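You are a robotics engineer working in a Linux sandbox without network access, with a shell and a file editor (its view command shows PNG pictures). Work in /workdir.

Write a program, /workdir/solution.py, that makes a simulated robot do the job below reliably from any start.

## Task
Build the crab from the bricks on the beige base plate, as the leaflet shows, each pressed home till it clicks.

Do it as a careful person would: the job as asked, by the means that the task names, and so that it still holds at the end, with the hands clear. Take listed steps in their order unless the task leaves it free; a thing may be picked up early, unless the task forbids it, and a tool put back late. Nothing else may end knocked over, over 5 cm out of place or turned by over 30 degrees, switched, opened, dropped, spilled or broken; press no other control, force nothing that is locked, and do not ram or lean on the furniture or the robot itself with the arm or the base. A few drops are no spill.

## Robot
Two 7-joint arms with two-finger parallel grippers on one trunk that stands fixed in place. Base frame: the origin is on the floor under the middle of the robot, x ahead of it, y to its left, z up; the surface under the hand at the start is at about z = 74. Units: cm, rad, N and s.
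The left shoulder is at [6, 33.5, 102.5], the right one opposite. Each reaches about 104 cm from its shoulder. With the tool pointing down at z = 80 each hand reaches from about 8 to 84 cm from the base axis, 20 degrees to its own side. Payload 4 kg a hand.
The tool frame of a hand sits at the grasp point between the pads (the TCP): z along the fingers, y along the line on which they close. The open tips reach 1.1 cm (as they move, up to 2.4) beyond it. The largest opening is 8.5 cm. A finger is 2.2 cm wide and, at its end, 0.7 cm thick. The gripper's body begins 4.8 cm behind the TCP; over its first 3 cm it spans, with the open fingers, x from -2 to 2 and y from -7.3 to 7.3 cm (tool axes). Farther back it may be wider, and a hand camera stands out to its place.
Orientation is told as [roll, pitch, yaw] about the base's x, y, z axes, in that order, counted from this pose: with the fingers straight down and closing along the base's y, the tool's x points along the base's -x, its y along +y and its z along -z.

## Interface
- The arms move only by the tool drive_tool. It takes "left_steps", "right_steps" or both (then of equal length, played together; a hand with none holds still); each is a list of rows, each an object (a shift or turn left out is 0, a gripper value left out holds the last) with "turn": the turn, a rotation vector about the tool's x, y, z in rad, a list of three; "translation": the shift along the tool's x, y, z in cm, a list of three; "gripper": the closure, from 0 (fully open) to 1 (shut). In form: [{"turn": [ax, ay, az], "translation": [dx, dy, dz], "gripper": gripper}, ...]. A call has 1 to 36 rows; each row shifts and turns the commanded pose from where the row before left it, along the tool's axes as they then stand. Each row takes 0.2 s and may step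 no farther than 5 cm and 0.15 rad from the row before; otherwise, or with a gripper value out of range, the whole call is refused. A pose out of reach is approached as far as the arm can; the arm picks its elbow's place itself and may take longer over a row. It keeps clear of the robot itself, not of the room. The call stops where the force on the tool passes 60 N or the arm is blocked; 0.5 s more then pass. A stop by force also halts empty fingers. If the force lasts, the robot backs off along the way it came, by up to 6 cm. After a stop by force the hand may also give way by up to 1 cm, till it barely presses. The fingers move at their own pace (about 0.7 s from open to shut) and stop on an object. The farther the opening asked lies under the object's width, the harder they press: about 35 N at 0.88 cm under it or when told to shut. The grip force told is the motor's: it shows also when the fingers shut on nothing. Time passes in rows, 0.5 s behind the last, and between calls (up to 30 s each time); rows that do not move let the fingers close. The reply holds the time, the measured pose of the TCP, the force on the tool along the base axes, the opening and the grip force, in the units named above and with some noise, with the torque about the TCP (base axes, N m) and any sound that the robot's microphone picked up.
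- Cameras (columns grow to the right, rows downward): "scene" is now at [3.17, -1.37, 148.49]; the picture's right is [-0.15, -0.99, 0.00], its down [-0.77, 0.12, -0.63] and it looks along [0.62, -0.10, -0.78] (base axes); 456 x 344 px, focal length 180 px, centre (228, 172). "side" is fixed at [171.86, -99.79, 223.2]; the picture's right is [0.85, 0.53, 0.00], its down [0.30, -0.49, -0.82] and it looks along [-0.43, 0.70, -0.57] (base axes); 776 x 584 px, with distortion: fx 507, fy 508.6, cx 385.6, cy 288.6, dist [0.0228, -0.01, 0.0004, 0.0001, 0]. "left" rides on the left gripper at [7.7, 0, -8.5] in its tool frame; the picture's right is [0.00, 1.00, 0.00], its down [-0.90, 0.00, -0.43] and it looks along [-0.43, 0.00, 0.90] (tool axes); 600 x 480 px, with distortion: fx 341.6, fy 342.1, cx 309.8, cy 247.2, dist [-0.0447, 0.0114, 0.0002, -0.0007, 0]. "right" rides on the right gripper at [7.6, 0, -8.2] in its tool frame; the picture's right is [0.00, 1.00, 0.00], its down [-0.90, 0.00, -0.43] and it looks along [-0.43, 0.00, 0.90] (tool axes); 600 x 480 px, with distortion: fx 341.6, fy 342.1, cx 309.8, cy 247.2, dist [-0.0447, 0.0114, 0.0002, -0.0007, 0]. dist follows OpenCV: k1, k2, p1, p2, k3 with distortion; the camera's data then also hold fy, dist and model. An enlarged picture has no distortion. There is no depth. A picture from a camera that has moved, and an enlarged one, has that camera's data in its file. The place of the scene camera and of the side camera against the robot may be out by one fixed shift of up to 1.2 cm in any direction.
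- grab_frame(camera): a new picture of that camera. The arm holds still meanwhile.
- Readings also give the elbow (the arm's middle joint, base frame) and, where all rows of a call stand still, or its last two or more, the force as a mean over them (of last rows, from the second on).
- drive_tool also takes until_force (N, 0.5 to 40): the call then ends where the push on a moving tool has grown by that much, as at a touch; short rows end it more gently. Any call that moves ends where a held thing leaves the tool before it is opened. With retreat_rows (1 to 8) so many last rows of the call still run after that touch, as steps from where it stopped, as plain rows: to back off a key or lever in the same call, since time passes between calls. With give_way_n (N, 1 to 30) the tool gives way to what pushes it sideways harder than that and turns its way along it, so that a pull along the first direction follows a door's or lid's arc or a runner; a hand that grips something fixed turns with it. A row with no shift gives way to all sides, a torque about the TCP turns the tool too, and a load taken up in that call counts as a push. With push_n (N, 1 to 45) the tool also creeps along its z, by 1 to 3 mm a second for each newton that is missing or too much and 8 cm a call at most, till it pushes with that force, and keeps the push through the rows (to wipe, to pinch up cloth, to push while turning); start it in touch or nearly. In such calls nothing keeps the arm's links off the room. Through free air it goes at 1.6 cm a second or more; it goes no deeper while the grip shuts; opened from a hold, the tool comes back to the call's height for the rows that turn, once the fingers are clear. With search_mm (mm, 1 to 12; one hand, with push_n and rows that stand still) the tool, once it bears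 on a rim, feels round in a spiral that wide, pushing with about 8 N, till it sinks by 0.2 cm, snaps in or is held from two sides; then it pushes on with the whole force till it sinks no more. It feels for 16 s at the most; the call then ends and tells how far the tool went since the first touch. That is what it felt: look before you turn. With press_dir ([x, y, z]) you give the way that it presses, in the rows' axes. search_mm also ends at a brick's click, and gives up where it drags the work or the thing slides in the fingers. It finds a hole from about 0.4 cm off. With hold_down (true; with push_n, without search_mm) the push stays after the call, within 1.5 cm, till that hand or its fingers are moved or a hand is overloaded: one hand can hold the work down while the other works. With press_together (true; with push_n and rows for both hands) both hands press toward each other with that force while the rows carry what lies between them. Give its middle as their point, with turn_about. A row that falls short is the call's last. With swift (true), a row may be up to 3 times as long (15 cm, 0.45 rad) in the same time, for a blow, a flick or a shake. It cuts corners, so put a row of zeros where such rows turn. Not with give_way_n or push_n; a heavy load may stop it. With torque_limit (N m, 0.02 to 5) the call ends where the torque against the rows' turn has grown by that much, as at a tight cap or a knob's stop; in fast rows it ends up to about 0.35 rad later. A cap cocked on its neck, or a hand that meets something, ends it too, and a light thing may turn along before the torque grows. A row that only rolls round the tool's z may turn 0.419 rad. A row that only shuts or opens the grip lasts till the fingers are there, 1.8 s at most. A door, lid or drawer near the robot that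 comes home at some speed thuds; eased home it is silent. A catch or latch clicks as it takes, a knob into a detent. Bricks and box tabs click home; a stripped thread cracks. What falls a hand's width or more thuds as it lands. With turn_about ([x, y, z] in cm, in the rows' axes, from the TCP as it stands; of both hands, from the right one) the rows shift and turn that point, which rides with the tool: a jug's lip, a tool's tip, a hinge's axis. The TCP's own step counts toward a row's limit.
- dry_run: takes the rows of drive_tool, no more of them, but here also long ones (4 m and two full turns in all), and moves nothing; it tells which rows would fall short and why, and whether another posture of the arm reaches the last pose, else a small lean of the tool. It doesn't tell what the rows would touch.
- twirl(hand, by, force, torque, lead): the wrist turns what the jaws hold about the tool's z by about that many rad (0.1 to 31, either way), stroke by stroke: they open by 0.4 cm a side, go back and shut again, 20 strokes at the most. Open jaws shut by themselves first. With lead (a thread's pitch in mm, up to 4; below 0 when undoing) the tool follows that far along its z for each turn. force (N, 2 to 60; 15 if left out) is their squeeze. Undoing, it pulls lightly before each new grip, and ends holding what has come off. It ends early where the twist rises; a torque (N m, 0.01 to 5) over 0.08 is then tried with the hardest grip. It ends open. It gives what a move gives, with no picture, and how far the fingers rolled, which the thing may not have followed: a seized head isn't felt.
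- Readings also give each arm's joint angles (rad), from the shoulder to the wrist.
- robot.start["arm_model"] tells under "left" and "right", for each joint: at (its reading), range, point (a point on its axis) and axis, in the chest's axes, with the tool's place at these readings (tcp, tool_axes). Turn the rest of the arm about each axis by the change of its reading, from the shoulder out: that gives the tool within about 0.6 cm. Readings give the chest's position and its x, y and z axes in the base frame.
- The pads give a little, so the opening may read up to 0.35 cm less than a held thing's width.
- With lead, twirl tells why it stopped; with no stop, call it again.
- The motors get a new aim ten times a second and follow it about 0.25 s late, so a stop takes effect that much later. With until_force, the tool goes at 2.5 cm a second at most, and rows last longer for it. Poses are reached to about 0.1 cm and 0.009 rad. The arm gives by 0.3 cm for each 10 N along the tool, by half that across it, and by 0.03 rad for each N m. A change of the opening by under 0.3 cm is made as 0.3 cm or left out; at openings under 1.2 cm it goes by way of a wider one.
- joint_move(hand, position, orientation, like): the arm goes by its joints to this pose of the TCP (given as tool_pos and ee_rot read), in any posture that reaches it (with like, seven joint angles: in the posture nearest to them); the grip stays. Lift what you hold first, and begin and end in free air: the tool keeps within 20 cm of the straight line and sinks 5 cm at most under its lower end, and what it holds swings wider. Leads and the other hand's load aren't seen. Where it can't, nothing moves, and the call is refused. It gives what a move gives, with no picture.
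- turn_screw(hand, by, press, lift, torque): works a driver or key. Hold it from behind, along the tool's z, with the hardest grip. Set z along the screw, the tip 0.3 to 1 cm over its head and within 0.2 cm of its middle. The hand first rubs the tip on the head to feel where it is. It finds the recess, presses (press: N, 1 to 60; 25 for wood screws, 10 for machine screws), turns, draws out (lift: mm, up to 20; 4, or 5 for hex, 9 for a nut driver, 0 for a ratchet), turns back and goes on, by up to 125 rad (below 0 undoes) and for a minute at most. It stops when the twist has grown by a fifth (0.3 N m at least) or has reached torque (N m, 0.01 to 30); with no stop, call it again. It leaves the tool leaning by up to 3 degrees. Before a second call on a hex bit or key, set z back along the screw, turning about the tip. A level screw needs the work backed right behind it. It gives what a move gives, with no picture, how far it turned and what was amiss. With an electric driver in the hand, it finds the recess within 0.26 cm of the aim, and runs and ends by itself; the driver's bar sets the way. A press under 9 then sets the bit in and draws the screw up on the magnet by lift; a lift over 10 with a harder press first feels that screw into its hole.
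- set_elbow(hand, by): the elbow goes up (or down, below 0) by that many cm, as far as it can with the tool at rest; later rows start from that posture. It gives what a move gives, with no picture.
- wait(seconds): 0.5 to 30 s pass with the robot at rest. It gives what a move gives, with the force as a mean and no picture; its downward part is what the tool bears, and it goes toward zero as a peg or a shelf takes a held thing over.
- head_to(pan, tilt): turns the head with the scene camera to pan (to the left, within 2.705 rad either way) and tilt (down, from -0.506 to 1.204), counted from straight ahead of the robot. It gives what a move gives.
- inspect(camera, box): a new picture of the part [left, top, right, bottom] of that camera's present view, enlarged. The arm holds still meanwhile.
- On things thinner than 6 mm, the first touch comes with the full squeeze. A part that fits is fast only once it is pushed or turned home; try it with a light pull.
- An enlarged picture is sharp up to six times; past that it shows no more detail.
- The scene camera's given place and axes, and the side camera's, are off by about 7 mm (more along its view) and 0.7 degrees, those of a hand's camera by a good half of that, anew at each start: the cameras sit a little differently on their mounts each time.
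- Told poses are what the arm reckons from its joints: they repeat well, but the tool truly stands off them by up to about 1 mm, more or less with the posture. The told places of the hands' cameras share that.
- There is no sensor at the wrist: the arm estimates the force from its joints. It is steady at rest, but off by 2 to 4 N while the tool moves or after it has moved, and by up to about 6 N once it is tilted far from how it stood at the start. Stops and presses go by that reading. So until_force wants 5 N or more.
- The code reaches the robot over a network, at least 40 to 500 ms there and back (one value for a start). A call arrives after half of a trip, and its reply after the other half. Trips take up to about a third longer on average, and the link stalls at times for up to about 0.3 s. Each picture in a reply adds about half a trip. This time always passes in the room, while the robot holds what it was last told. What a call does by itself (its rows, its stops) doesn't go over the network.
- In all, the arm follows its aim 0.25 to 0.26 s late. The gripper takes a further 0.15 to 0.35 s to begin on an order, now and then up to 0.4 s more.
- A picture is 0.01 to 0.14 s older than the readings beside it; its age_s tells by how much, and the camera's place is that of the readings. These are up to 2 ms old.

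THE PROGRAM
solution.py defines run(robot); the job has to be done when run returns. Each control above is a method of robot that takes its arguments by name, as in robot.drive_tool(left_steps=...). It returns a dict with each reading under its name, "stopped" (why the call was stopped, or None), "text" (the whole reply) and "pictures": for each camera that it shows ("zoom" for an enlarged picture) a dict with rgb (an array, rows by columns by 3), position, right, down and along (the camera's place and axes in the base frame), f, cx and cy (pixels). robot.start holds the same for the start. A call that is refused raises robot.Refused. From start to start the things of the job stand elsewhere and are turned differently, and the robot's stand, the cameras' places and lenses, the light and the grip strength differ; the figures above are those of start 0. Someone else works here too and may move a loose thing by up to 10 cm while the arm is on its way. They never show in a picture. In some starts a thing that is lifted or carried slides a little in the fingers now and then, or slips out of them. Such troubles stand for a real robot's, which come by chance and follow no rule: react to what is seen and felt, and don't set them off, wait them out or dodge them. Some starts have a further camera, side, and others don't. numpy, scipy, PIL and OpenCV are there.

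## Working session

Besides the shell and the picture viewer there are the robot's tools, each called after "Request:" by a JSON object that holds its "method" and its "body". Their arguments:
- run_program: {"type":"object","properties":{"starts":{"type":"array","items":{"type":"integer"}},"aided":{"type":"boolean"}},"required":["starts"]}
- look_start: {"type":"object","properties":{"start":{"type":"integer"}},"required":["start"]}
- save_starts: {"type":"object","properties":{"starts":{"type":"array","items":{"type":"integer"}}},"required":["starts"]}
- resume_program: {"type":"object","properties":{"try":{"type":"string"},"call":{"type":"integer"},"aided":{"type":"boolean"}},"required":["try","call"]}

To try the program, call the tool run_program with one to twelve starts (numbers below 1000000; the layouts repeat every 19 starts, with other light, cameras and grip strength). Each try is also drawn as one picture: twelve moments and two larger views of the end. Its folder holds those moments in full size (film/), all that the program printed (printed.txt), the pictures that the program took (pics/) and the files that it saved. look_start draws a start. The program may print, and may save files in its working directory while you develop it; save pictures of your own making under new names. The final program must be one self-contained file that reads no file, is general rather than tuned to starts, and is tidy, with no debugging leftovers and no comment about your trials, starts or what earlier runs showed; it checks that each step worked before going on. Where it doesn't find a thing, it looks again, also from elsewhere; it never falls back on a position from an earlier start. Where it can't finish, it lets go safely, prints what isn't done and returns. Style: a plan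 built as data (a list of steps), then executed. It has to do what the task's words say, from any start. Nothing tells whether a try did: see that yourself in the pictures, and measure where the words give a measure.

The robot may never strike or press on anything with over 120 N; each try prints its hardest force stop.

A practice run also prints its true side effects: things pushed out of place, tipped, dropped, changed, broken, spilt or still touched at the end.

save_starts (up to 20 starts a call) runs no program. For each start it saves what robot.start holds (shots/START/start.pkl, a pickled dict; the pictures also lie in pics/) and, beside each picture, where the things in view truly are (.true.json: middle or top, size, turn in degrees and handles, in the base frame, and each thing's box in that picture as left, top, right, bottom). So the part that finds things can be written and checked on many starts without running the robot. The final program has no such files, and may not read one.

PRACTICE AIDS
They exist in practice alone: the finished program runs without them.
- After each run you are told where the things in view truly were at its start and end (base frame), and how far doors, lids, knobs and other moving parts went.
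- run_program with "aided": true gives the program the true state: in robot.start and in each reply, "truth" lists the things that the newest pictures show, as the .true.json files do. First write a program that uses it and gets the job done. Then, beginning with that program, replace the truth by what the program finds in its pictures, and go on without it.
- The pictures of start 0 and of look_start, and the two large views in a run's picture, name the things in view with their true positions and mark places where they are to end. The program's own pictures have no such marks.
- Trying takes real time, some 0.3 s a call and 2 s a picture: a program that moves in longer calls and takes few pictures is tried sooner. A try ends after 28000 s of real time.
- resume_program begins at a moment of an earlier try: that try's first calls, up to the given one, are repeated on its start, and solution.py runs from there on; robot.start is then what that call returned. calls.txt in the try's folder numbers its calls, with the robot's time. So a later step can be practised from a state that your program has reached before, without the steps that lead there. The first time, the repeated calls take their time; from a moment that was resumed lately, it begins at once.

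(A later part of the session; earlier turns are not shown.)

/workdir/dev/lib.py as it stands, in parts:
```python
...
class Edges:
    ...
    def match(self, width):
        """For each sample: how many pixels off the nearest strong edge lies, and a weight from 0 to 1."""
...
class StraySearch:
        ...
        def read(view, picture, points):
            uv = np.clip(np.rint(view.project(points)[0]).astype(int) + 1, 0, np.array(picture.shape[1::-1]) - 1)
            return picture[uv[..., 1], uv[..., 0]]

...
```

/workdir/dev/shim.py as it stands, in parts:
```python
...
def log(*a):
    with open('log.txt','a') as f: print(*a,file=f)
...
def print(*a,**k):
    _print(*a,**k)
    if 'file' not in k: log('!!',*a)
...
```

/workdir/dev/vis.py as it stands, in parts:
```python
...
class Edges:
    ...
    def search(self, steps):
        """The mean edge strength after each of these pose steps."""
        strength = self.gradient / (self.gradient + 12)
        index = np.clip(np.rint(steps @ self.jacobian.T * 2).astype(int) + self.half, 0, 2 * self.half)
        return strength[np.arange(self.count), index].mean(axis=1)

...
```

```bash
cd /workdir && dev/R runs/033_start* && grep -n "== state" runs/033_start220/log.txt | sed -n 14,20p && dev/S 425 500 runs/033_start220
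```

```text
runs/033_start16 t 1215 grip 29.2 Fmax 28 ['end #614 1483s real, cpu 124']
  clicks 11111111111111111121 presses 00000000000110000000 rings 11311112111121311111
   1 #95 the fingers met something beside the white 2x4
   9 #291 the fingers met something beside the orange 2x2 sloped; #294 the right hand did not get where it was sent
   18 #551 the black round did not go home
runs/033_start211 t 1038 grip 22.1 Fmax 44 ['end #563 1210s real, cpu 110']
  clicks 11111111111111111111 presses 00000000000110100000 rings 11111111111111111111
runs/033_start212 t 1004 grip 41.7 Fmax 29 ['end #551 1177s real, cpu 105']
  clicks 11111111111111111111 presses 00000000000110000000 rings 21111111111111111111
runs/033_start213 t 1132 grip 24.6 Fmax 42 ['end #597 1335s real, cpu 106']
  clicks 11111111111111111111 presses 00000000000110400000 rings 11111111111111111110
runs/033_start220 t 1305 grip 25.7 Fmax 43 ['end #647 1524s real, cpu 109']
  clicks 11111111111111011111 presses 00000000000110600000 rings 11111211121111111111
runs/033_start221 t 1177 grip 21.9 Fmax 27 ['end #563 1333s real, cpu 107']
  clicks 11111111111111111111 presses 00000000000110000000 rings 11111121111111111111
720:== state 388 built 13
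772:== state 417 built 14
933:== state 527 built 15
985:== state 556 built 16
1023:== state 573 built 17
1061:== state 590 built 18
1111:== state 617 built 19
.425 908 r 6 [68.75 -11.86 82.01] [-.001 -.007 -2.141] F [.0 .3 3.8] w 6.36 25.5
> touch_down step10[14] #425 1016s
 fit red 2x4 sloped (68.87 -11.83 79.55 y57.4 t.2) d [0. -0. -.001 0. 0. 0. ] o.61 e78
 fit red 2x4 sloped (68.89 -11.78 79.56 y57.4 t2.4) d [.023 .042 .009 .039 -.024 .001] o.67 e80
 fit beige base plate (63.00 -12.06 74.03 y-122.7 t.1) d [-.001 .001 -.005 .001 -0. -0. ] o.62 e815
.427 910 r 5 [68.71 -12.04 81.36] [-.001 -.007 -2.141] F [-.3 -.2 5.1] w 6.36 25.5 touch
< touch_down (68.69 -12.03 81.02 y57.2 t.3)
> find_studs step10[14] (68.69 -12.03 81.02 y57.2 t.3) #427 1020s
.428 916 r 24 [68.75 -12.15 81.27] [.0 -.005 -2.141] F [.8 -2.2 6.8] w 6.36 26.1
 fit red 2x4 sloped (68.86 -12.09 78.80 y57.4 t.2) d [-.003 -.003 .005 0. 0. 0. ] o.61 e79
 fit red 2x4 sloped (68.88 -12.06 78.81 y57.5 t1.7) d [.014 .031 .019 .028 -.016 .002] o.64 e77
 fit beige base plate (63.13 -12.16 74.05 y-122.5 t.1) d [.133 -.095 .02 -0. 0. .003] o.61 e786
< find_studs True
.430 918 r 4 [68.75 -12.13 81.26] [.002 -.005 -2.141] F [1.2 -.9 14.4] w 6.36 25.8
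.431 920 r 4 [68.75 -12.13 81.23] [.0 -.004 -2.141] F [1.8 .1 21.2] w 6.36 25.2
.432 921 r 4 [68.73 -12.14 80.88] [.006 -.007 -2.141] F [5.5 1.3 24.2] w 6.36 25.8
.433 923 r 4 [68.76 -12.16 80.67] [-.007 -.006 -2.142] F [4.8 .7 29.9] w 6.36 25.3
.434 925 r 2 [68.84 -12.09 80.77] [-.002 -.007 -2.141] F [1.6 -.2 3.4] w 6.36 25.9
> stand_back step10[14] #434 1050s
.435 927 r 3 [68.81 -12.09 83.23] [.0 -.007 -2.141] F [-.6 -.6 3.6] w 7.25 .1
.436 929 r 4 [68.8 -12.12 85.73] [.0 -.007 -2.141] F [1.3 .0 2.8] w 7.25 .1
 fit beige base plate (63.26 -12.13 74.05 y-122.6 t.1) d [-.123 .025 .017 .001 -.002 -.021] o.57 e980
 fit beige base plate (63.26 -12.13 74.05 y-122.6 t.1) d [0. 0. -0. 0. -0. 0.] o.57 e978
 fit red 2x4 sloped (68.97 -12.10 78.52 y57.5 t.8) d [-.049 -.077 -.02 -.01 .011 .001] o.62 e83
< stand_back [-.092 0. -.02 .004 .014 .001]
> press step10[14] [-.4 0. 2.34] #437 1055s
.438 932 r 3 [68.83 -12.25 84.49] [.0 .002 -2.133] F [.9 -.1 1.9] w .0 19.6
.439 934 r 6 [68.79 -12.39 83.2] [.0 .002 -2.141] F [-.9 -1.4 4.8] w .0 20.4 touch
.440 936 r 4 [68.76 -12.4 83.18] [.002 .002 -2.141] F [-.3 -1.7 12.2] w .0 20.2
.441 937 r 4 [68.76 -12.41 83.17] [.002 .003 -2.141] F [2.0 -1.1 20.1] w .0 19.1
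.442 939 r 4 [68.72 -12.42 83.15] [.011 .004 -2.141] F [4.9 .4 26.4] w .0 15.7
.443 940 r 4 [68.73 -12.43 83.14] [.003 .004 -2.14] F [3.0 .0 33.6] w .0 15.9
.444 942 r 4 [68.74 -12.42 83.13] [.002 .002 -2.14] F [1.9 1.3 41.9] w .0 16.3
.445 944 r 4 [68.79 -12.45 83.18] [.0 .0 -2.14] F [-2.7 1.1 5.2] w .0 20.1 the arm was blocked; the com stops so far: 1
.446 945 r 4 [68.79 -12.45 83.17] [.002 .0 -2.14] F [-.2 1.4 12.7] w .0 20.1 stops so far: 1
.447 947 r 4 [68.78 -12.45 83.15] [.005 .002 -2.142] F [.8 2.1 20.5] w .0 20.3 stops so far: 1
.448 949 r 4 [68.77 -12.45 83.14] [.003 .004 -2.142] F [.4 .9 28.0] w .0 20.2 stops so far: 1
.449 950 r 2 [68.8 -12.45 83.18] [-.004 -.003 -2.143] F [-3.7 .4 6.4] w .0 19.9 stops so far: 1
> stand_back step10[14] #449 1086s
.450 951 r 2 [68.83 -12.36 85.56] [-.004 .0 -2.143] F [.9 .7 3.5] w .0 20.3 stops so far: 1
.451 952 r 4 [68.84 -12.36 88.13] [-.002 .002 -2.143] F [.0 -.2 3.7] w 6.0 .0 stops so far: 1
 fit beige base plate (63.27 -12.14 74.09 y-122.6 t.1) d [.009 -.009 .051 .001 -.002 0. ] o.61 e1094
 fit beige base plate (63.27 -12.14 74.09 y-122.6 t.1) d [0. 0. 0. 0. -0. 0.] o.61 e1095
 fit red 2x4 sloped (68.99 -12.08 78.56 y57.5 t.3) d [-.043 -.052 -.017 -.003 .007 .001] o.62 e84
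< stand_back [-.067 .008 -.017 .004 .006 .001]
> press step10[14] [-.4 1.58 2.34] #452 1090s
.453 956 r 3 [67.6 -11.47 84.6] [-.004 .002 -2.143] F [1.1 .9 2.2] w .0 19.4 stops so far: 1
.454 958 r 6 [67.41 -11.59 83.17] [.005 .0 -2.134] F [-.7 -1.9 1.9] w .0 19.4 touch stops so far: 1
.455 960 r 4 [67.41 -11.58 83.16] [.005 .0 -2.134] F [.9 -1.2 10.6] w .0 19.2 stops so far: 1
.456 962 r 4 [67.41 -11.58 83.15] [.005 .0 -2.134] F [1.7 .1 19.2] w .0 19.7 stops so far: 1
.457 963 r 4 [67.39 -11.57 83.13] [.014 .002 -2.135] F [4.2 1.6 25.8] w .0 16.0 stops so far: 1
.458 965 r 4 [67.39 -11.58 83.13] [.012 .003 -2.133] F [3.9 1.3 33.2] w .0 16.6 stops so far: 1
.459 966 r 4 [67.4 -11.58 83.12] [.007 .0 -2.133] F [4.9 .9 40.5] w .0 15.8 stops so far: 1
.460 968 r 4 [67.45 -11.62 83.19] [.005 .0 -2.133] F [-2.2 -1.0 6.5] w .0 19.4 the arm was blocked; the com stops so far: 2
.461 970 r 4 [67.45 -11.62 83.18] [.004 .0 -2.135] F [-.2 -.8 14.0] w .0 19.9 stops so far: 2
.462 972 r 4 [67.44 -11.62 83.16] [.007 .003 -2.135] F [3.3 .5 22.3] w .0 19.4 stops so far: 2
.463 973 r 4 [67.42 -11.61 83.15] [.016 .002 -2.134] F [4.5 1.2 30.0] w .0 19.4 stops so far: 2
.464 974 r 2 [67.45 -11.62 83.19] [.004 .0 -2.134] F [1.3 -1.1 6.6] w .0 19.2 stops so far: 2
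> stand_back step10[14] #464 1119s
.465 976 r 2 [67.48 -11.55 85.6] [.004 .0 -2.134] F [-1.1 .8 3.0] w .0 19.2 stops so far: 2
.466 977 r 4 [67.43 -11.59 88.11] [.004 .002 -2.134] F [-.2 -.5 3.0] w 6.0 .0 stops so far: 2
 fit beige base plate (63.26 -12.11 74.08 y-122.5 t.1) d [-.008 .03 .047 .001 -.002 .001] o.59 e1113
 fit beige base plate (63.26 -12.11 74.08 y-122.5 t.1) d [0. -0. 0. 0. -0. -0.] o.59 e1111
 fit red 2x4 sloped (68.98 -12.06 78.58 y57.5 t.6) d [-.043 -.065 .001 -.009 .007 .001] o.53 e74
< stand_back [-.078 .002 .001 .001 .012 .001]
> press step10[14] [-.4 -1.58 2.34] #467 1123s
.468 980 r 4 [70.11 -13.19 84.42] [.004 .0 -2.134] F [-.4 1.0 2.7] w .0 20.5 stops so far: 2
.469 982 r 6 [70.16 -13.16 83.17] [.004 .0 -2.134] F [-.1 -1.2 3.4] w .0 21.1 touch stops so far: 2
.470 984 r 4 [70.17 -13.17 83.17] [.0 .002 -2.14] F [2.6 -.7 10.7] w .0 21.2 stops so far: 2
.471 986 r 4 [70.16 -13.16 83.15] [.007 .0 -2.14] F [3.4 -.4 19.4] w .0 20.9 stops so far: 2
.472 987 r 4 [70.16 -13.17 83.14] [.003 .004 -2.14] F [4.8 .4 26.9] w .0 21.0 stops so far: 2
.473 989 r 4 [70.16 -13.15 83.13] [.005 -.003 -2.14] F [5.8 .8 33.3] w .0 16.4 stops so far: 2
.474 990 r 4 [70.16 -13.16 83.12] [.005 -.002 -2.14] F [3.9 1.5 41.0] w .0 16.5 stops so far: 2
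.475 993 r 4 [70.23 -13.19 83.2] [.005 .003 -2.14] F [-1.5 .0 6.7] w .0 21.0 the arm was blocked; the com stops so far: 3
.476 994 r 4 [70.23 -13.19 83.19] [.003 .003 -2.14] F [.2 1.1 13.8] w .0 21.6 stops so far: 3
.477 996 r 4 [70.23 -13.19 83.17] [.005 .002 -2.14] F [2.0 1.2 21.1] w .0 20.8 stops so far: 3
.478 997 r 4 [70.22 -13.18 83.16] [.009 .002 -2.14] F [3.1 1.0 28.1] w .0 20.9 stops so far: 3
.479 998 r 2 [70.18 -13.21 83.18] [.002 -.002 -2.133] F [1.2 -.6 5.3] w .0 20.8 stops so far: 3
> stand_back step10[14] #479 1154s
.480 1000 r 2 [70.15 -13.13 85.64] [.0 -.002 -2.131] F [.4 1.8 1.9] w .0 21.0 stops so far: 3
.481 1001 r 4 [70.21 -13.16 88.11] [.002 .0 -2.133] F [.7 .9 3.9] w 6.0 .1 stops so far: 3
 fit beige base plate (63.24 -12.16 74.05 y-122.5 t.1) d [-.017 -.043 .014 0. -.002 -0. ] o.59 e1006
 fit beige base plate (63.24 -12.16 74.05 y-122.5 t.1) d [-0. 0. -0. 0. -0. -0.] o.59 e1004
 fit red 2x4 sloped (68.95 -12.09 78.55 y57.4 t.6) d [-.05 -.052 .016 -.002 .011 -0. ] o.60 e83
< stand_back [-.071 .014 .016 .008 .008 -0. ]
> press step10[14] [-.4 0. 2.34] #482 1158s
.483 1004 r 4 [68.75 -12.34 84.46] [.0 .0 -2.14] F [.6 2.1 1.5] w .0 21.2 stops so far: 3
.484 1007 r 6 [68.81 -12.42 83.19] [.0 -.002 -2.14] F [-.1 .5 1.2] w .0 20.6 touch stops so far: 3
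.485 1008 r 4 [68.81 -12.41 83.18] [.002 .0 -2.141] F [1.5 .4 9.7] w .0 20.9 stops so far: 3
.486 1010 r 4 [68.8 -12.42 83.17] [.0 .002 -2.14] F [2.0 2.1 17.0] w .0 20.7 stops so far: 3
.487 1011 r 4 [68.78 -12.41 83.15] [.007 .0 -2.14] F [3.3 1.9 24.1] w .0 20.6 stops so far: 3
.488 1013 r 4 [68.79 -12.42 83.15] [.002 .001 -2.138] F [4.4 2.9 30.8] w .0 21.4 stops so far: 3
.489 1014 r 4 [68.79 -12.42 83.14] [.002 .003 -2.138] F [5.0 2.6 38.4] w .0 20.9 stops so far: 3
.490 1016 r 4 [68.82 -12.45 83.19] [.0 -.007 -2.138] F [-1.1 .6 4.4] w .0 20.8 the arm was blocked; the com stops so far: 4
.491 1018 r 4 [68.82 -12.45 83.18] [.0 -.007 -2.138] F [2.1 -.3 11.8] w .0 21.5 stops so far: 4
.492 1020 r 4 [68.81 -12.45 83.16] [.004 -.003 -2.138] F [1.8 1.2 20.6] w .0 21.1 stops so far: 4
.493 1021 r 4 [68.81 -12.46 83.15] [.002 .004 -2.138] F [2.1 .9 27.2] w .0 21.4 stops so far: 4
.494 1022 r 2 [68.84 -12.44 83.19] [-.001 -.003 -2.14] F [-1.6 -.1 4.6] w .0 20.7 stops so far: 4
> stand_back step10[14] #494 1186s
.495 1024 r 2 [68.82 -12.35 85.65] [-.001 -.003 -2.14] F [.8 1.3 3.5] w .0 20.8 stops so far: 4
.496 1025 r 4 [68.83 -12.38 88.08] [-.001 -.002 -2.138] F [1.0 1.8 5.6] w 6.0 .1 stops so far: 4
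 fit beige base plate (63.25 -12.13 74.07 y-122.5 t.1) d [.007 .028 .034 0. -.001 .001] o.59 e1072
 fit beige base plate (63.25 -12.13 74.07 y-122.5 t.1) d [0. -0. 0. 0. -0. 0.] o.59 e1072
 fit red 2x4 sloped (68.96 -12.08 78.57 y57.4 t.9) d [-.055 -.077 .009 -.013 .012 -.002] o.59 e83
< stand_back [-.094 .005 .009 .003 .017 -.002]
> press step10[14] [-.4 1.58 2.34] #497 1189s
.498 1029 r 4 [67.52 -11.44 84.43] [-.001 -.002 -2.138] F [-2.0 1.2 3.8] w .0 20.6 stops so far: 4
.499 1031 r 6 [67.44 -11.52 83.2] [-.001 -.002 -2.138] F [-1.1 -1.0 4.4] w .0 20.4 touch stops so far: 4
.500 1032 r 4 [67.44 -11.51 83.18] [.002 .002 -2.14] F [.6 .4 11.4] w .0 21.3 stops so far: 4
```

```bash
cd /workdir && dev/S 520 556 runs/033_start220; ls runs/033_start220 | head -40; grep -h "blocked" runs/033_start220/calls.txt | head -3; grep "stops so far: 1" runs/033_start211/log.txt | head -2
```

```text
.520 1065 r 4 [70.13 -13.28 83.18] [.009 .0 -2.138] F [-1.4 1.7 6.7] w .0 20.4 the arm was blocked; the com stops so far: 6
.521 1067 r 4 [70.12 -13.28 83.17] [.012 .003 -2.138] F [1.4 1.4 12.8] w .0 20.6 stops so far: 6
.522 1068 r 4 [70.13 -13.28 83.15] [.007 .003 -2.14] F [2.6 1.7 20.1] w .0 20.2 stops so far: 6
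.523 1070 r 4 [70.13 -13.27 83.14] [.009 .0 -2.14] F [2.8 1.4 28.2] w .0 20.4 stops so far: 6
.524 1071 r 2 [70.13 -13.3 83.18] [.004 .005 -2.14] F [-1.2 1.2 6.0] w .0 21.0 stops so far: 6
> stand_back step10[14] #524 1246s
.525 1072 r 2 [70.19 -13.27 85.59] [.002 .005 -2.14] F [-1.9 -1.3 1.3] w .0 20.5 stops so far: 6
.526 1074 r 4 [70.18 -13.27 88.05] [.002 .007 -2.14] F [-.3 -2.1 3.9] w 6.0 .0 stops so far: 6
 fit beige base plate (63.21 -12.16 74.06 y-122.5 t.1) d [-.018 .023 .027 .001 -.002 -.001] o.60 e1042
 fit beige base plate (63.21 -12.16 74.06 y-122.5 t.2) d [.001 -0. .001 0. -0. -0. ] o.60 e1040
 fit red 2x4 sloped (68.92 -12.09 78.58 y57.3 t.6) d [-.044 -.043 .016 -.002 .013 -.003] o.63 e91
< stand_back [-.06 .014 .017 .01 .009 -.003]
== state 527 built 15
> take step10[15] #527 1249s
> pick left red 2x4 sloped(64.98 24.27 74.00 y15.7 t.0) grip(64.73 24.21 76.43 y15.7 t.0)w6.36 #527 1249s
.528 1078 r 8 [50.01 -35.94 93.96] [-.002 .0 -2.499] F [.5 1.5 2.1] w 6.0 .1 stops so far: 6
.529 1080 l 6 [64.64 24.15 85.4] [-.005 -.005 -2.868] F [-.3 -.4 .2] w 8.52 .0 stops so far: 6
 saw #530 4 of 5
.531 1082 l 4 [64.69 24.12 78.5] [-.004 -.002 -2.867] F [.6 -1.4 -.7] w 7.73 .0 stops so far: 6
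.532 1084 l 5 [64.76 24.08 76.35] [-.004 -.002 -2.867] F [-.1 -.9 .6] w 7.73 .1 stops so far: 6
.533 1086 l 1 [64.78 24.12 76.5] [-.004 -.002 -2.867] F [.3 -.5 -1.3] w 6.36 25.8 stops so far: 6
> put_down step=step10[15] #533 1256s
.534 1089 l 13 [58.78 4.25 79.55] [-.004 -.004 2.1] F [-.2 -1.4 .5] w 6.36 25.7 stops so far: 6
.535 1093 l 12 [58.89 4.19 76.48] [-.003 -.003 2.092] F [-.1 -1.1 .7] w 6.36 26.1 touch stops so far: 6
.536 1095 l 4 [58.84 4.2 79.5] [-.004 -.004 2.091] F [.9 -1.5 -.6] w 7.63 .1 stops so far: 6
> pick right red 2x4 sloped(59.03 3.96 74.06 y-60.1 t.0) grip(58.90 4.18 76.49 y119.9 t.0)w6.36 #536 1264s
.537 1098 l 10 [50.14 36.11 94.07] [.007 -.004 2.653] F [.2 -.4 -.6] w 7.63 .0 stops so far: 6
.538 1101 r 12 [58.89 4.28 85.37] [.0 .0 -1.051] F [-1.5 -.5 1.8] w 8.52 .1 stops so far: 6
 saw #539 2 of 5 plate (63.27 -12.11 74.08 y-122.4 t.2)
.540 1104 r 4 [58.93 4.14 78.35] [.002 .0 -1.044] F [.8 -1.2 2.1] w 7.73 .1 stops so far: 6
.541 1106 r 5 [58.92 4.09 76.38] [.002 .0 -1.044] F [.6 .5 2.3] w 7.73 .0 stops so far: 6
.542 1108 r 1 [58.9 4.1 76.41] [.002 .0 -1.044] F [.7 .5 2.3] w 6.36 25.7 stops so far: 6
> lower_to_seat step10[15] #542 1274s
.543 1111 r 12 [65.77 -17.06 84.41] [-.002 .002 -2.134] F [-.3 .3 4.1] w 6.36 25.4 stops so far: 6
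 fit red 2x4 sloped (65.68 -17.31 81.99 y-122.3 t.7) d [.039 .008 .017 -.008 .006 .001] o.71 e83
 fit red 2x4 sloped (65.68 -17.31 82.00 y-122.3 t.9) d [.04 .012 .03 -.011 .008 .001] o.72 e84
 fit red 2x4 sloped (65.55 -17.19 82.04 y-122.2 t.8) d [.029 .052 .067 -.011 .007 .001] o.67 e48
 fit red 2x4 sloped (65.68 -17.31 82.00 y-122.3 t.7) d [-.078 .083 .025 -.009 .007 -0. ] o.70 e81
 fit beige base plate (63.19 -12.15 74.05 y-122.4 t.1) d [-.077 -.036 .014 -.001 -.002 0. ] o.66 e1050
 fit beige base plate (63.19 -12.15 74.05 y-122.4 t.1) d [-0. -0. -0. -0. 0. 0.] o.66 e1047
.545 1114 r 7 [65.48 -17.4 81.86] [.004 .007 -2.14] F [1.0 -.7 .9] w 6.36 25.8 stops so far: 6
> touch_down step10[15] #545 1280s
 fit red 2x4 sloped (65.39 -17.67 79.53 y-122.6 t.5) d [-.001 -.001 .003 -0. 0. 0. ] o.73 e70
 fit red 2x4 sloped (65.39 -17.67 79.54 y-122.5 t.6) d [-.003 .001 .01 -.003 .003 .001] o.75 e72
 fit beige base plate (63.16 -12.16 74.07 y-122.5 t.1) d [-.031 -.014 .016 .002 -0. -.001] o.63 e818
.547 1116 r 4 [65.56 -17.25 81.22] [.002 .016 -2.138] F [2.1 -1.7 4.7] w 6.36 25.3 touch stops so far: 6
< touch_down (65.58 -17.23 80.94 y57.5 t.7)
> find_studs step10[15] (65.58 -17.23 80.94 y57.5 t.7) #547 1284s
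.548 1122 r 24 [65.63 -17.04 81.21] [.005 .011 -2.138] F [.5 1.5 6.7] w 6.36 25.7 stops so far: 6
 fit red 2x4 sloped (65.59 -17.32 78.84 y-122.5 t.5) d [.002 -.002 .003 -.001 0. 0. ] o.74 e67
 fit red 2x4 sloped (65.59 -17.31 78.86 y-122.5 t.5) d [.008 .007 .023 -.003 .002 0. ] o.77 e69
 fit beige base plate (63.28 -12.00 74.05 y-122.6 t.1) d [.126 .161 -.013 -0. -0. -.002] o.61 e791
< find_studs True
.550 1124 r 4 [65.63 -17.05 81.2] [.005 .012 -2.138] F [1.7 1.3 15.5] w 6.36 26.2 stops so far: 6
.551 1126 r 4 [65.63 -17.08 81.13] [.003 .014 -2.138] F [1.7 1.7 24.2] w 6.36 25.5 stops so far: 6
.552 1127 r 4 [65.63 -17.06 80.83] [.005 .009 -2.138] F [3.1 2.2 23.1] w 6.36 26.0 heard: click stops so far: 6
.553 1128 r 2 [65.59 -17.07 80.83] [.005 .009 -2.138] F [-.1 .9 .3] w 6.36 25.3 stops so far: 6
> stand_back step10[15] #553 1309s
.554 1130 r 3 [65.58 -17.04 83.39] [.005 .007 -2.138] F [-.6 1.8 3.3] w 7.25 .0 stops so far: 6
.555 1132 r 4 [65.63 -17.07 85.91] [.005 .007 -2.138] F [2.2 -.7 3.5] w 7.25 .0 stops so far: 6
 fit beige base plate (63.23 -12.05 74.04 y-122.5 t.1) d [-.05 -.048 .009 0. -.002 .001] o.63 e1186
 fit beige base plate (63.23 -12.05 74.04 y-122.5 t.1) d [0. -0. -0. -0. 0. 0.] o.63 e1185
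 fit red 2x4 sloped (65.52 -17.37 78.46 y-122.7 t.3) d [-.034 -.044 -.063 -.002 .007 -.003] o.57 e68
< stand_back [.056 -.005 -.063 -.005 -.005 -.003]
== state 556 built 16
> take step11[16] #556 1313s
> pick right white 2x2(53.77 14.93 74.05 y11.2 t.0) grip(53.77 14.93 77.03 y11.2 t.0)w3.16 #556 1313s
calls.txt
film
film.png
log.txt
pics
printed.txt
solution.py
state_117.pkl
state_136.pkl
state_154.pkl
state_180.pkl
state_210.pkl
state_228.pkl
state_254.pkl
state_271.pkl
state_300.pkl
state_319.pkl
state_349.pkl
state_388.pkl
state_417.pkl
state_42.pkl
state_527.pkl
state_556.pkl
state_573.pkl
state_590.pkl
state_617.pkl
state_88.pkl
views.txt
    .372 702 r 4 [60.72, -16.2, 81.26] [-0.002, 0.003, -0.471] F [0.7, -0.7, 1.1] w 0.0 16.1 the force on the tool passed heard: click stops so far: 1, the hardest at 60 N
    .373 703 r 1 [60.74, -16.19, 81.26] [-0.002, 0.003, -0.471] F [0.8, -0.9, 1.5] w 0.0 16.1  stops so far: 1, the hardest at 60 N
```

```bash
cd /workdir && dev/S 410 470 runs/033_start213 | grep -v "fit "; dev/S 410 436 runs/033_start211 | grep -v "fit "
```

```text
.410 811 r 13 [67.57 -11.62 84.56] [.0 .007 -2.026] F [.0 -1.1 .4] w 6.35 25.3
.412 814 r 6 [67.65 -11.31 81.97] [.0 .007 -2.026] F [-1.4 -.7 1.5] w 6.35 24.6
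> touch_down step10[14] #412 919s
.414 816 r 5 [67.61 -11.56 81.27] [.002 -.002 -2.019] F [-.9 -1.6 1.3] w 6.35 24.7 touch
< touch_down (67.54 -11.57 80.98 y63.9 t.1)
> find_studs step10[14] (67.54 -11.57 80.98 y63.9 t.1) #414 923s
.415 822 r 24 [67.5 -11.69 81.26] [.002 -.002 -2.028] F [-1.6 -1.8 6.7] w 6.35 24.7
< find_studs True
.417 824 r 4 [67.49 -11.69 81.25] [.005 -.002 -2.028] F [-.2 -1.2 13.6] w 6.35 25.1
.418 825 r 4 [67.5 -11.7 81.21] [.005 .0 -2.028] F [-.2 -1.7 21.1] w 6.35 24.5
.419 827 r 4 [67.49 -11.73 80.75] [.002 .0 -2.028] F [3.9 -.6 23.1] w 6.35 24.4
.420 828 r 2 [67.52 -11.62 80.83] [.007 -.004 -2.028] F [-1.0 -.9 -1.1] w 6.35 25.2
> stand_back step10[14] #420 955s
.421 831 r 3 [67.49 -11.66 83.43] [.007 -.002 -2.028] F [.4 1.0 .6] w 7.25 .0
.422 832 r 4 [67.45 -11.69 85.91] [.007 -.002 -2.028] F [1.1 -.2 .0] w 7.25 .0
< stand_back [-.089 .004 -.005 .002 .016 -.004]
> press step10[14] [-.4 0. 2.34] #423 960s
.424 835 r 3 [67.41 -11.74 84.6] [.005 .004 -2.033] F [-.9 -.5 .1] w .0 18.8
.425 837 r 6 [67.49 -11.81 83.24] [.005 .002 -2.033] F [-1.5 .0 1.7] w .0 19.1 touch
.426 839 r 4 [67.48 -11.8 83.22] [.009 .002 -2.033] F [.0 1.1 8.5] w .0 15.1
.427 840 r 4 [67.46 -11.81 83.22] [.012 .005 -2.033] F [1.8 .8 16.4] w .0 15.2
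.428 842 r 4 [67.47 -11.8 83.21] [.009 .0 -2.033] F [2.5 1.0 25.2] w .0 14.8
.429 843 r 4 [67.47 -11.81 83.21] [.007 .002 -2.033] F [3.4 1.2 33.7] w .0 15.3
.430 845 r 4 [67.47 -11.82 83.2] [.003 .005 -2.035] F [3.2 .2 41.4] w .0 15.4
.431 847 r 4 [67.58 -11.83 83.22] [.007 -.004 -2.035] F [-1.3 -1.2 2.3] w .0 18.9 the arm was blocked; the com stops so far: 1
.432 848 r 4 [67.54 -11.84 83.21] [.009 .005 -2.035] F [1.9 -.4 9.2] w .0 18.4 stops so far: 1
.433 850 r 4 [67.54 -11.84 83.2] [.009 .004 -2.035] F [2.0 -.8 17.6] w .0 18.7 stops so far: 1
.434 851 r 4 [67.55 -11.83 83.18] [.005 -.004 -2.037] F [2.5 .0 25.7] w .0 19.0 stops so far: 1
.435 852 r 2 [67.52 -11.81 83.24] [.002 -.002 -2.03] F [.0 -1.0 2.9] w .0 19.0 stops so far: 1
> stand_back step10[14] #435 992s
.436 853 r 2 [67.44 -11.82 85.6] [.0 -.002 -2.03] F [-.8 .6 -.3] w .0 18.9 stops so far: 1
.437 855 r 4 [67.47 -11.87 88.12] [.0 .0 -2.03] F [.7 1.2 2.2] w 5.97 .1 stops so far: 1
< stand_back [-.089 .007 .034 .001 .03 .002]
> press step10[14] [-.4 1.58 2.34] #438 996s
.439 858 r 4 [65.91 -11.05 84.43] [.0 .0 -2.03] F [.2 -.1 .9] w .0 19.2 stops so far: 1
.440 860 r 6 [66.05 -11.17 83.22] [.0 .0 -2.03] F [-1.1 -.7 2.3] w .0 19.4 touch stops so far: 1
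.441 862 r 4 [66.03 -11.18 83.2] [.0 .005 -2.032] F [.5 -.7 10.1] w .0 19.0 stops so far: 1
.442 863 r 4 [65.98 -11.19 83.19] [.002 .007 -2.032] F [1.8 .6 18.1] w .0 15.1 stops so far: 1
.443 864 r 4 [65.98 -11.17 83.18] [.004 -.002 -2.031] F [1.7 -.8 26.3] w .0 15.4 stops so far: 1
.444 866 r 4 [65.98 -11.17 83.17] [.002 -.004 -2.031] F [2.6 .2 32.6] w .0 14.9 stops so far: 1
.445 867 r 4 [65.99 -11.18 83.17] [-.002 .002 -2.032] F [3.0 -.6 41.3] w .0 15.0 stops so far: 1
.446 869 r 4 [66.01 -11.2 83.21] [.004 .004 -2.032] F [-1.7 -1.4 3.2] w .0 19.5 the arm was blocked; the com stops so far: 2
.447 871 r 4 [66.01 -11.19 83.19] [.005 .0 -2.032] F [-.1 -.8 10.5] w .0 19.1 stops so far: 2
.448 872 r 4 [66.0 -11.19 83.18] [.005 .0 -2.032] F [.9 .4 18.6] w .0 19.2 stops so far: 2
.449 874 r 4 [66.01 -11.19 83.17] [.003 -.002 -2.032] F [.7 -.3 27.5] w .0 19.4 stops so far: 2
.450 875 r 2 [66.06 -11.17 83.24] [-.004 -.003 -2.033] F [-.2 -.7 3.0] w .0 19.0 stops so far: 2
> stand_back step10[14] #450 1026s
.451 876 r 2 [66.11 -11.12 85.66] [-.004 -.002 -2.031] F [-.1 -.9 -.5] w .0 18.5 stops so far: 2
.452 877 r 4 [66.15 -11.15 88.11] [-.002 .0 -2.032] F [-.5 -.3 .0] w 6.0 .0 stops so far: 2
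< stand_back [-.097 -.009 -.025 -.004 .019 .003]
> press step10[14] [-.4 -1.58 2.34] #453 1029s
.454 881 r 4 [68.84 -12.44 84.45] [-.002 .0 -2.032] F [-1.2 -.6 1.1] w .0 18.7 stops so far: 2
.455 883 r 6 [68.77 -12.46 83.22] [-.002 -.002 -2.032] F [-1.0 -.8 1.6] w .0 18.4 touch stops so far: 2
.456 884 r 4 [68.76 -12.46 83.21] [.005 .007 -2.032] F [1.3 .2 9.2] w .0 18.0 stops so far: 2
.457 886 r 4 [68.78 -12.45 83.2] [-.003 -.005 -2.033] F [2.4 .7 17.4] w .0 15.3 stops so far: 2
.458 887 r 4 [68.76 -12.45 83.2] [.003 .0 -2.033] F [1.9 .1 26.1] w .0 15.1 stops so far: 2
.459 889 r 4 [68.76 -12.46 83.19] [.0 -.002 -2.026] F [3.0 .6 32.8] w .0 14.7 stops so far: 2
.460 890 r 4 [68.77 -12.45 83.18] [-.005 -.007 -2.026] F [3.9 .2 39.4] w .0 15.4 stops so far: 2
.461 892 r 4 [68.86 -12.49 83.23] [.002 -.001 -2.026] F [.7 -.3 3.5] w .0 18.7 the arm was blocked; the com stops so far: 3
.462 894 r 4 [68.85 -12.48 83.22] [.004 -.003 -2.028] F [2.0 -.2 10.9] w .0 15.9 stops so far: 3
.463 895 r 4 [68.85 -12.49 83.21] [.0 -.002 -2.028] F [3.3 .7 18.1] w .0 15.0 stops so far: 3
.464 897 r 4 [68.84 -12.48 83.2] [.007 -.004 -2.028] F [4.7 .2 25.9] w .0 15.5 stops so far: 3
.465 898 r 2 [68.73 -12.48 83.24] [-.002 -.003 -2.028] F [-.2 -.4 2.4] w .0 18.2 stops so far: 3
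> stand_back step10[14] #465 1060s
.466 899 r 2 [68.76 -12.44 85.71] [-.004 -.003 -2.028] F [-.6 -.5 .9] w .0 17.7 stops so far: 3
.467 900 r 4 [68.76 -12.45 88.12] [-.002 .0 -2.028] F [-1.6 -.8 -.4] w 6.0 .1 stops so far: 3
< stand_back [-.087 .011 .021 .006 .026 -0. ]
> press step10[14] [-.4 0. 2.34] #468 1064s
.469 903 r 4 [67.33 -11.78 84.49] [.0 -.002 -2.028] F [.0 -.5 .7] w .0 20.6 stops so far: 3
.470 906 r 6 [67.32 -11.84 83.24] [-.002 -.002 -2.028] F [-.9 -1.9 2.4] w .0 14.9 touch stops so far: 3
.410 770 r 1 [50.99 -34.62 76.55] [-.002 .002 -3.087] F [.1 .7 -.2] w 6.36 22.4 stops so far: 1 the hardest at 60 N
> lower_to_seat step10[14] #410 893s
.411 773 r 11 [64.93 -11.65 84.54] [-.003 .009 -2.033] F [.7 .8 .8] w 6.36 21.7 stops so far: 1 the hardest at 60 N
.413 775 r 6 [65.0 -11.41 82.04] [-.001 -.005 -2.035] F [1.0 -1.7 -.4] w 6.36 21.4 stops so far: 1 the hardest at 60 N
> touch_down step10[14] #413 900s
.415 777 r 4 [64.95 -11.69 81.35] [-.001 -.005 -2.037] F [.7 1.1 .6] w 6.36 21.3 touch stops so far: 1 the hardest at 60 N
< touch_down (64.91 -11.66 81.11 y63.2 t.2)
> find_studs step10[14] (64.91 -11.66 81.11 y63.2 t.2) #415 904s
.416 782 r 24 [64.88 -11.83 81.34] [.0 -.005 -2.035] F [-1.7 -1.2 5.4] w 6.36 21.2 stops so far: 1 the hardest at 60 N
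< find_studs True
.418 784 r 4 [64.88 -11.82 81.32] [.0 -.007 -2.035] F [-.9 -1.4 14.4] w 6.36 22.1 stops so far: 1 the hardest at 60 N
.419 786 r 4 [64.86 -11.85 81.17] [.002 -.011 -2.037] F [1.1 -.9 20.8] w 6.36 21.8 stops so far: 1 the hardest at 60 N
.420 787 r 4 [64.85 -11.86 80.69] [-.004 -.004 -2.037] F [4.4 -.6 21.9] w 6.36 21.8 stops so far: 1 the hardest at 60 N
.421 788 r 2 [64.8 -11.87 80.73] [-.002 -.009 -2.039] F [.7 -.1 1.6] w 6.36 21.9 stops so far: 1 the hardest at 60 N
> stand_back step10[14] #421 926s
.422 790 r 3 [64.86 -11.81 83.33] [-.002 -.009 -2.037] F [-2.2 1.9 .5] w 7.29 .0 stops so far: 1 the hardest at 60 N
.423 791 r 4 [64.89 -11.83 85.73] [-.002 -.009 -2.037] F [.5 .6 1.0] w 7.29 .0 stops so far: 1 the hardest at 60 N
< stand_back [-.084 .015 -.016 .007 .012 .002]
> press step10[14] [-.4 0. 2.34] #424 930s
.425 794 r 3 [64.68 -11.89 84.58] [-.003 -.002 -2.037] F [-2.5 .1 .3] w .0 16.1 stops so far: 1 the hardest at 60 N
.426 796 r 6 [64.63 -11.83 83.23] [-.005 -.003 -2.037] F [-.5 .0 2.8] w .0 16.8 touch stops so far: 1 the hardest at 60 N
.427 797 r 4 [64.62 -11.82 83.22] [.002 -.005 -2.037] F [-.1 .4 10.8] w .0 16.9 stops so far: 1 the hardest at 60 N
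.428 798 r 4 [64.62 -11.84 83.18] [-.005 -.003 -2.037] F [1.6 .9 19.5] w .0 16.7 stops so far: 1 the hardest at 60 N
.429 800 r 4 [64.64 -11.85 83.15] [-.005 -.005 -2.039] F [2.9 .6 28.0] w .0 16.8 stops so far: 1 the hardest at 60 N
.430 801 r 4 [64.65 -11.84 83.14] [-.007 -.007 -2.038] F [2.8 .4 35.3] w .0 16.4 stops so far: 1 the hardest at 60 N
.431 802 r 4 [64.63 -11.85 83.14] [-.001 -.002 -2.038] F [4.0 .8 44.3] w .0 16.8 stops so far: 1 the hardest at 60 N
.432 804 r 4 [64.76 -11.83 83.17] [-.01 -.007 -2.04] F [-1.6 -1.1 3.4] w .0 17.0 the arm was blocked; the com heard: click stops so far: 2 the hardest at 60 N
.433 805 r 1 [64.76 -11.82 83.17] [-.009 -.007 -2.042] F [1.1 -1.1 2.3] w .0 16.4 stops so far: 2 the hardest at 60 N
> stand_back step10[14] #433 949s
.434 806 r 2 [64.6 -11.77 85.59] [-.005 .0 -2.04] F [-1.8 -1.1 .5] w .0 16.3 stops so far: 2 the hardest at 60 N
.435 808 r 4 [64.61 -11.75 88.1] [-.002 -.005 -2.04] F [-.4 .2 1.2] w 6.05 .0 stops so far: 2 the hardest at 60 N
< stand_back [-.013 .01 -.1 .004 -.018 -.001]
== state 436 built 15
> take step10[15] #436 953s
> pick left red 2x4 sloped(64.45 25.11 74.00 y6.2 t.1) grip(64.20 25.08 76.44 y6.2 t.1)w6.36 #436 953s
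```

```bash
cd /workdir && ls shots | head -3; python - <<'P'
import json,glob
f=sorted(glob.glob('shots/0/pics/*.true.json')+glob.glob('shots/0/*.true.json'))[0]
print(f); print(open(f).read()[:900])
P
dev/S 362 376 runs/033_start211 | grep -v "fit "; tail -3 runs/033_start220/calls.txt; sed -n 445p runs/033_start220/calls.txt | cut -c1-600; cat dev/_drop.py dev/_ready.py
```

```text
0
1
10
shots/0/pics/000_left.true.json
{"time_s": 0.0, "things": [{"name": "beige base plate", "centre": [73.2, -11.7, 74.5], "size": [19.2, 16.0, 1.1], "yaw": -109.0, "tilt": 0, "foot_top_z": [74.0, 75.1], "box": [72, 291, 203, 396]}, {"name": "white two-by-four brick", "centre": [71.0, 26.2, 75.2], "size": [6.4, 3.2, 2.3], "yaw": 81.0, "tilt": 0, "foot_top_z": [74.0, 76.3], "box": [347, 325, 392, 353]}, {"name": "white two-by-four brick", "centre": [72.0, 11.1, 75.2], "size": [6.4, 3.2, 2.3], "yaw": -96.0, "tilt": 0, "foot_top_z": [74.0, 76.3], "box": [252, 331, 294, 358]}, {"name": "red two-by-three sloped brick", "centre": [71.3, -50.0, 75.2], "size": [4.8, 3.2, 2.3], "yaw": -76.0, "tilt": 0, "foot_top_z": [74.0, 76.3]}, {"name": "red two-by-three sloped brick", "centre": [79.3, 17.2, 75.2], "size": [4.8, 3.2, 2.3], "yaw": -66.0, "tilt": 0, "foot_top_z": [74.0, 76.3], "box": [295, 364, 329, 387]}, {"name": "red two-by-thr
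.363 688 r 3 [60.83 -16.2 81.16] [-.004 .001 -.471] F [1.4 .4 10.0] w 2.52 21.4
.364 690 r 1 [60.81 -16.2 81.27] [-.008 .004 -.471] F [1.7 .9 -1.0] w 2.52 21.6
> stand_back step8[12] #364 807s
.365 692 r 3 [60.8 -16.21 83.72] [-.008 .004 -.471] F [.9 -.2 -1.0] w 3.49 .1
.366 694 r 4 [60.82 -16.22 86.18] [-.008 .004 -.471] F [1.6 .3 .8] w 6.01 .2
< stand_back [.049 -.012 .231 -.003 -.006 -.001]
> press step8[12] [0. 0. 2.34] #367 812s
.368 696 r 3 [60.83 -16.25 82.52] [-.002 .005 -.471] F [-.3 .1 1.6] w .0 15.7
.369 698 r 6 [60.75 -16.19 81.57] [-.003 .005 -.471] F [1.6 -2.2 1.1] w .0 16.5 touch
.370 700 r 4 [60.77 -16.17 81.56] [-.004 .002 -.471] F [3.0 -1.3 10.8] w .0 12.4
.371 701 r 4 [60.76 -16.19 81.53] [.0 .005 -.471] F [3.1 -.9 20.1] w .0 12.2
.372 702 r 4 [60.72 -16.2 81.26] [-.002 .003 -.471] F [.7 -.7 1.1] w .0 16.1 the force on the tool passed heard: click stops so far: 1 the hardest at 60 N
.373 703 r 1 [60.74 -16.19 81.26] [-.002 .003 -.471] F [.8 -.9 1.5] w .0 16.1 stops so far: 1 the hardest at 60 N
> stand_back step8[12] #373 825s
.374 704 r 2 [60.83 -16.15 83.78] [-.002 .003 -.471] F [.6 -.2 1.0] w .0 16.3 stops so far: 1 the hardest at 60 N
.375 705 r 4 [60.82 -16.22 86.37] [.0 .005 -.471] F [1.2 1.1 2.8] w 6.01 .1 stops so far: 1 the hardest at 60 N
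< stand_back [.051 -.048 -.096 -.016 -.007 -.002]
== state 376 built 13
> take step9[13] #376 828s
> pick left red 2x4(90.91 17.85 74.00 y86.6 t.1) grip(90.18 17.99 76.46 y-2.7 t25.3)w6.36 #376 829s
645 1301.7 s drive_tool
646 1301.9 s inspect
647 1305.1 s drive_tool
445 943.8 s drive_tool
# ---- practice hook: lets go at random while a brick is carried
import random as _r
DROP_P=0.22; RNG=[None]; STATE=dict(where=None,last=-99,count=0)
def _mark(cls,name):
    f=getattr(cls,name)
    def g(self,*a,**k):
        old=STATE['where']; STATE['where']=name
        try: return f(self,*a,**k)
        finally: STATE['where']=old
    setattr(cls,name,g)
for _n in ('pass_over','lower_to_seat','check_hold'): _mark(Job,_n)
_mark(Hand,'feel')
_drive=Hand.drive
def drive_(self,rows,**o):
    if RNG[0] is None: RNG[0]=_r.Random(int(abs(JOB.scene.work[0,3]*1000)) if JOB.scene.work is not None else None)
    R=RNG[0]
    if JOB.holder is self and STATE['where'] in('pass_over','lower_to_seat') and JOB.setbacks<1 and R.random()<DROP_P:
        k=R.randrange(1,max(2,len(rows)))
        if STATE['where']=='pass_over' and R.random()<.5: k=max(1,len(rows)-R.randrange(2,6))
        head=[dict(r) for r in rows[:k+4]]+[{'translation':[0,0,0]}]*2
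        head=[dict(r) for r in head][:36]; k=min(k,len(head)-2)
        if not any(head[k].get('translation',[0])): head[k]['translation']=[0,0,-.02]
        head[k]['gripper']=closure(self.width+1.2)
        _drive(self,head); self.aim=self.tool
        _drive(self,[{'gripper':1.0}]); STATE['count']+=1
        log('!! DROP in',STATE['where'],'row',k,'of',len(rows),JOB.held.kind.name)
        return False
    return _drive(self,rows,**o)
Hand.drive=drive_
_fs2=find_stray
def find_stray(views,kind,near,*a):
    r=_fs2(views,kind,near,*a)
    for t in SPY.truth or []:
        t=dict(t); m=t.get('centre')
        if m is not None and np.linalg.norm(np.array(m[:2])-near[:2])<14 and kind.name.split()[0] in t['name'] : log('  truth',{k:v for k,v in t.items() if k not in('box','size','name')})
    return r
def HOOK(job):
    for h in job.hands: log(h.name,h.readings[h.name+'_joint angles'],h.readings[h.name+'_elbow'])
    job.persist(job.get_ready)
    for h in job.hands: log(h.name,h.readings[h.name+'_joint angles'],h.readings[h.name+'_elbow'])
    from collections import Counter
    have,want=Counter(b.kind.name for b in job.scene.bricks),Counter(s.kind.name for s in PLAN)
    print('ready at',job.hands[0].readings['clock'],'missing',dict(want-have),'extra',dict(have-want))
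```

```bash
cd /workdir && for r in runs/020* runs/021* runs/022* runs/028* runs/033*; do python - $r <<'P'
import sys,re
L=open(sys.argv[1]+'/log.txt').read().split('\n')
out=[]
b=None
for l in L:
    m=re.match(r'== state (\d+) built (\d+)',l)
    if m: b=int(m.group(2))
    if b in (13,14,15):
        if l.startswith('> press'): out.append('P%d'%b)
        if 'click' in l:
            m=re.search(r'F (\[.*?\]) w ([\d.]+) ([\d.]+)',l); out.append('c%d:%s g%s'%(b,m.group(1).replace(' ',''),m.group(3)))
        if l.startswith('< stand_back') and b==14: out.append(re.sub(' +',' ',l[13:]))
print(sys.argv[1][5:],*out)
P
done
```

```text
020_start1 c13:[3.4,0.5,24.3] g37.4 c14:[3.5,1.2,24.9] g37.7 [-0.009 0.005 -0.044 0.002 -0.005 -0.003] c15:[4.4,-1.3,26.7] g38.3
020_start2 c13:[3.5,-1.5,25.7] g25.1 c14:[3.9,0.2,23.3] g24.9 [-0.032 0.009 -0.075 0.004 -0.016 -0.007] c15:[2.3,-0.9,18.5] g24.8
021_start0
021_start3 c13:[3.0,1.3,26.9] g28.1 c14:[3.9,1.0,23.4] g27.4 [-0.117 0.003 -0.039 0.002 0.044 0.005] c15:[5.2,1.3,24.5] g27.6
021_start4 c13:[2.2,-0.1,23.9] g21.0 [-0.08 0.004 0.004 0.001 0.022 0.001] P14 c14:[-0.5,1.4,3.5] g16.2 [ 0.002 0.002 -0.084 -0. -0.022 0.001] c15:[5.4,2.7,23.2] g20.6
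021_start5 c13:[4.6,0.8,29.1] g42.3 c14:[3.7,0.1,27.3] g41.3 [ 0.02 0.001 -0.038 0.003 -0.028 -0.002] c15:[1.8,1.6,21.0] g42.3
021_start6 c13:[2.3,0.0,24.9] g26.0 [-0.085 0.006 0.03 0.002 0.038 0. ] P14 c14:[-2.7,-1.7,4.1] g16.5 [-0.019 0.006 -0.095 0.003 -0.014 -0.003] c15:[4.1,-0.4,23.3] g25.7
021_start7 c13:[2.8,0.2,27.3] g26.9 c14:[4.1,0.8,24.8] g27.3 [-0.059 0.003 -0.084 0.001 0.002 0.003] c15:[1.9,0.2,16.6] g26.8
022_start0 c13:[6.0,2.8,23.2] g34.8 c14:[3.7,-0.6,23.4] g34.9 [-0.038 0.009 -0.076 0.007 -0.008 0.003] c15:[3.3,2.5,27.6] g34.5
022_start10 c13:[2.0,0.7,16.3] g36.0 c14:[3.5,1.4,23.9] g36.4 [-0.016 0.001 -0.065 -0.001 -0.007 -0.001] c15:[3.1,2.8,16.1] g37.1
022_start8 c13:[1.8,0.7,27.0] g34.4 c14:[-1.2,0.6,-1.1] g34.5 [-0.018 0.009 -0.058 0.003 -0.016 0.002] c15:[2.8,4.5,16.8] g35.0
022_start9 c13:[6.1,2.8,27.7] g41.6 c14:[7.0,2.5,24.4] g41.6 [-0.05 0.003 -0.089 -0.002 -0.003 0.001] c15:[2.5,4.2,28.0] g41.7
028_start16
028_start17 c13:[3.2,2.2,25.4] g43.4 c14:[2.6,-0.4,27.6] g43.6 [ 0.051 0.011 -0.032 0.003 -0.009 0.002] c15:[-1.0,1.2,19.9] g43.8
028_start18 c13:[2.7,2.5,24.8] g34.7 c14:[2.5,2.5,24.2] g35.1 [-0.026 0.004 -0.068 0.006 -0.01 -0.003] c15:[1.2,3.5,15.0] g35.5
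028_start57 c13:[2.4,2.6,25.2] g44.9 c14:[0.5,0.4,21.5] g45.0 [-0.011 0.008 -0.065 0.004 -0.016 -0. ] c15:[2.4,1.0,27.6] g45.0
028_start60
028_start64 c13:[1.6,3.0,24.3] g32.1 c14:[2.6,0.5,25.5] g32.2 [ 0.006 -0.003 -0.057 -0.005 -0.022 0.003] c15:[2.9,2.9,24.7] g32.1
033_start16 c13:[4.0,1.7,20.6] g29.8 c14:[5.6,0.8,27.5] g30.3 [ 0.044 0.002 -0.022 0. -0.011 0.002] c15:[1.1,1.7,23.9] g30.2
033_start211 c13:[6.2,3.9,23.9] g21.7 [-0.084 0.015 -0.016 0.007 0.012 0.002] P14 c14:[-1.6,-1.1,3.4] g17.0 [-0.013 0.01 -0.1 0.004 -0.018 -0.001] c15:[3.6,1.4,18.2] g22.0
033_start212 c13:[5.5,4.5,24.7] g41.6 c14:[4.6,-0.3,24.2] g41.6 [-0.02 0.006 -0.073 0.007 -0.013 -0.008] c15:[2.2,2.3,17.6] g41.5
033_start213 c13:[5.8,2.3,24.3] g25.2 [-0.089 0.004 -0.005 0.002 0.016 -0.004] P14 [-0.089 0.007 0.034 0.001 0.03 0.002] P14 [-0.097 -0.009 -0.025 -0.004 0.019 0.003] P14 [-0.087 0.011 0.021 0.006 0.026 -0. ] P14 c14:[-1.1,-1.5,2.9] g20.4 [-0.064 0.006 -0.074 0.003 0.003 0.003] c15:[3.1,1.0,22.2] g24.7
033_start220 c13:[5.3,2.9,25.6] g25.7 [-0.092 0. -0.02 0.004 0.014 0.001] P14 [-0.067 0.008 -0.017 0.004 0.006 0.001] P14 [-0.078 0.002 0.001 0.001 0.012 0.001] P14 [-0.071 0.014 0.016 0.008 0.008 -0. ] P14 [-0.094 0.005 0.009 0.003 0.017 -0.002] P14 [-0.081 -0.007 -0.031 -0.002 0.005 0.003] P14 [-0.06 0.014 0.017 0.01 0.009 -0.003] c15:[3.1,2.2,23.1] g26.0
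033_start221 c13:[6.2,5.7,23.7] g22.1 c14:[3.7,1.4,21.1] g21.6 [-0.012 0.006 -0.072 0.003 -0.017 -0.002] c15:[2.0,3.1,16.2] g21.6
```

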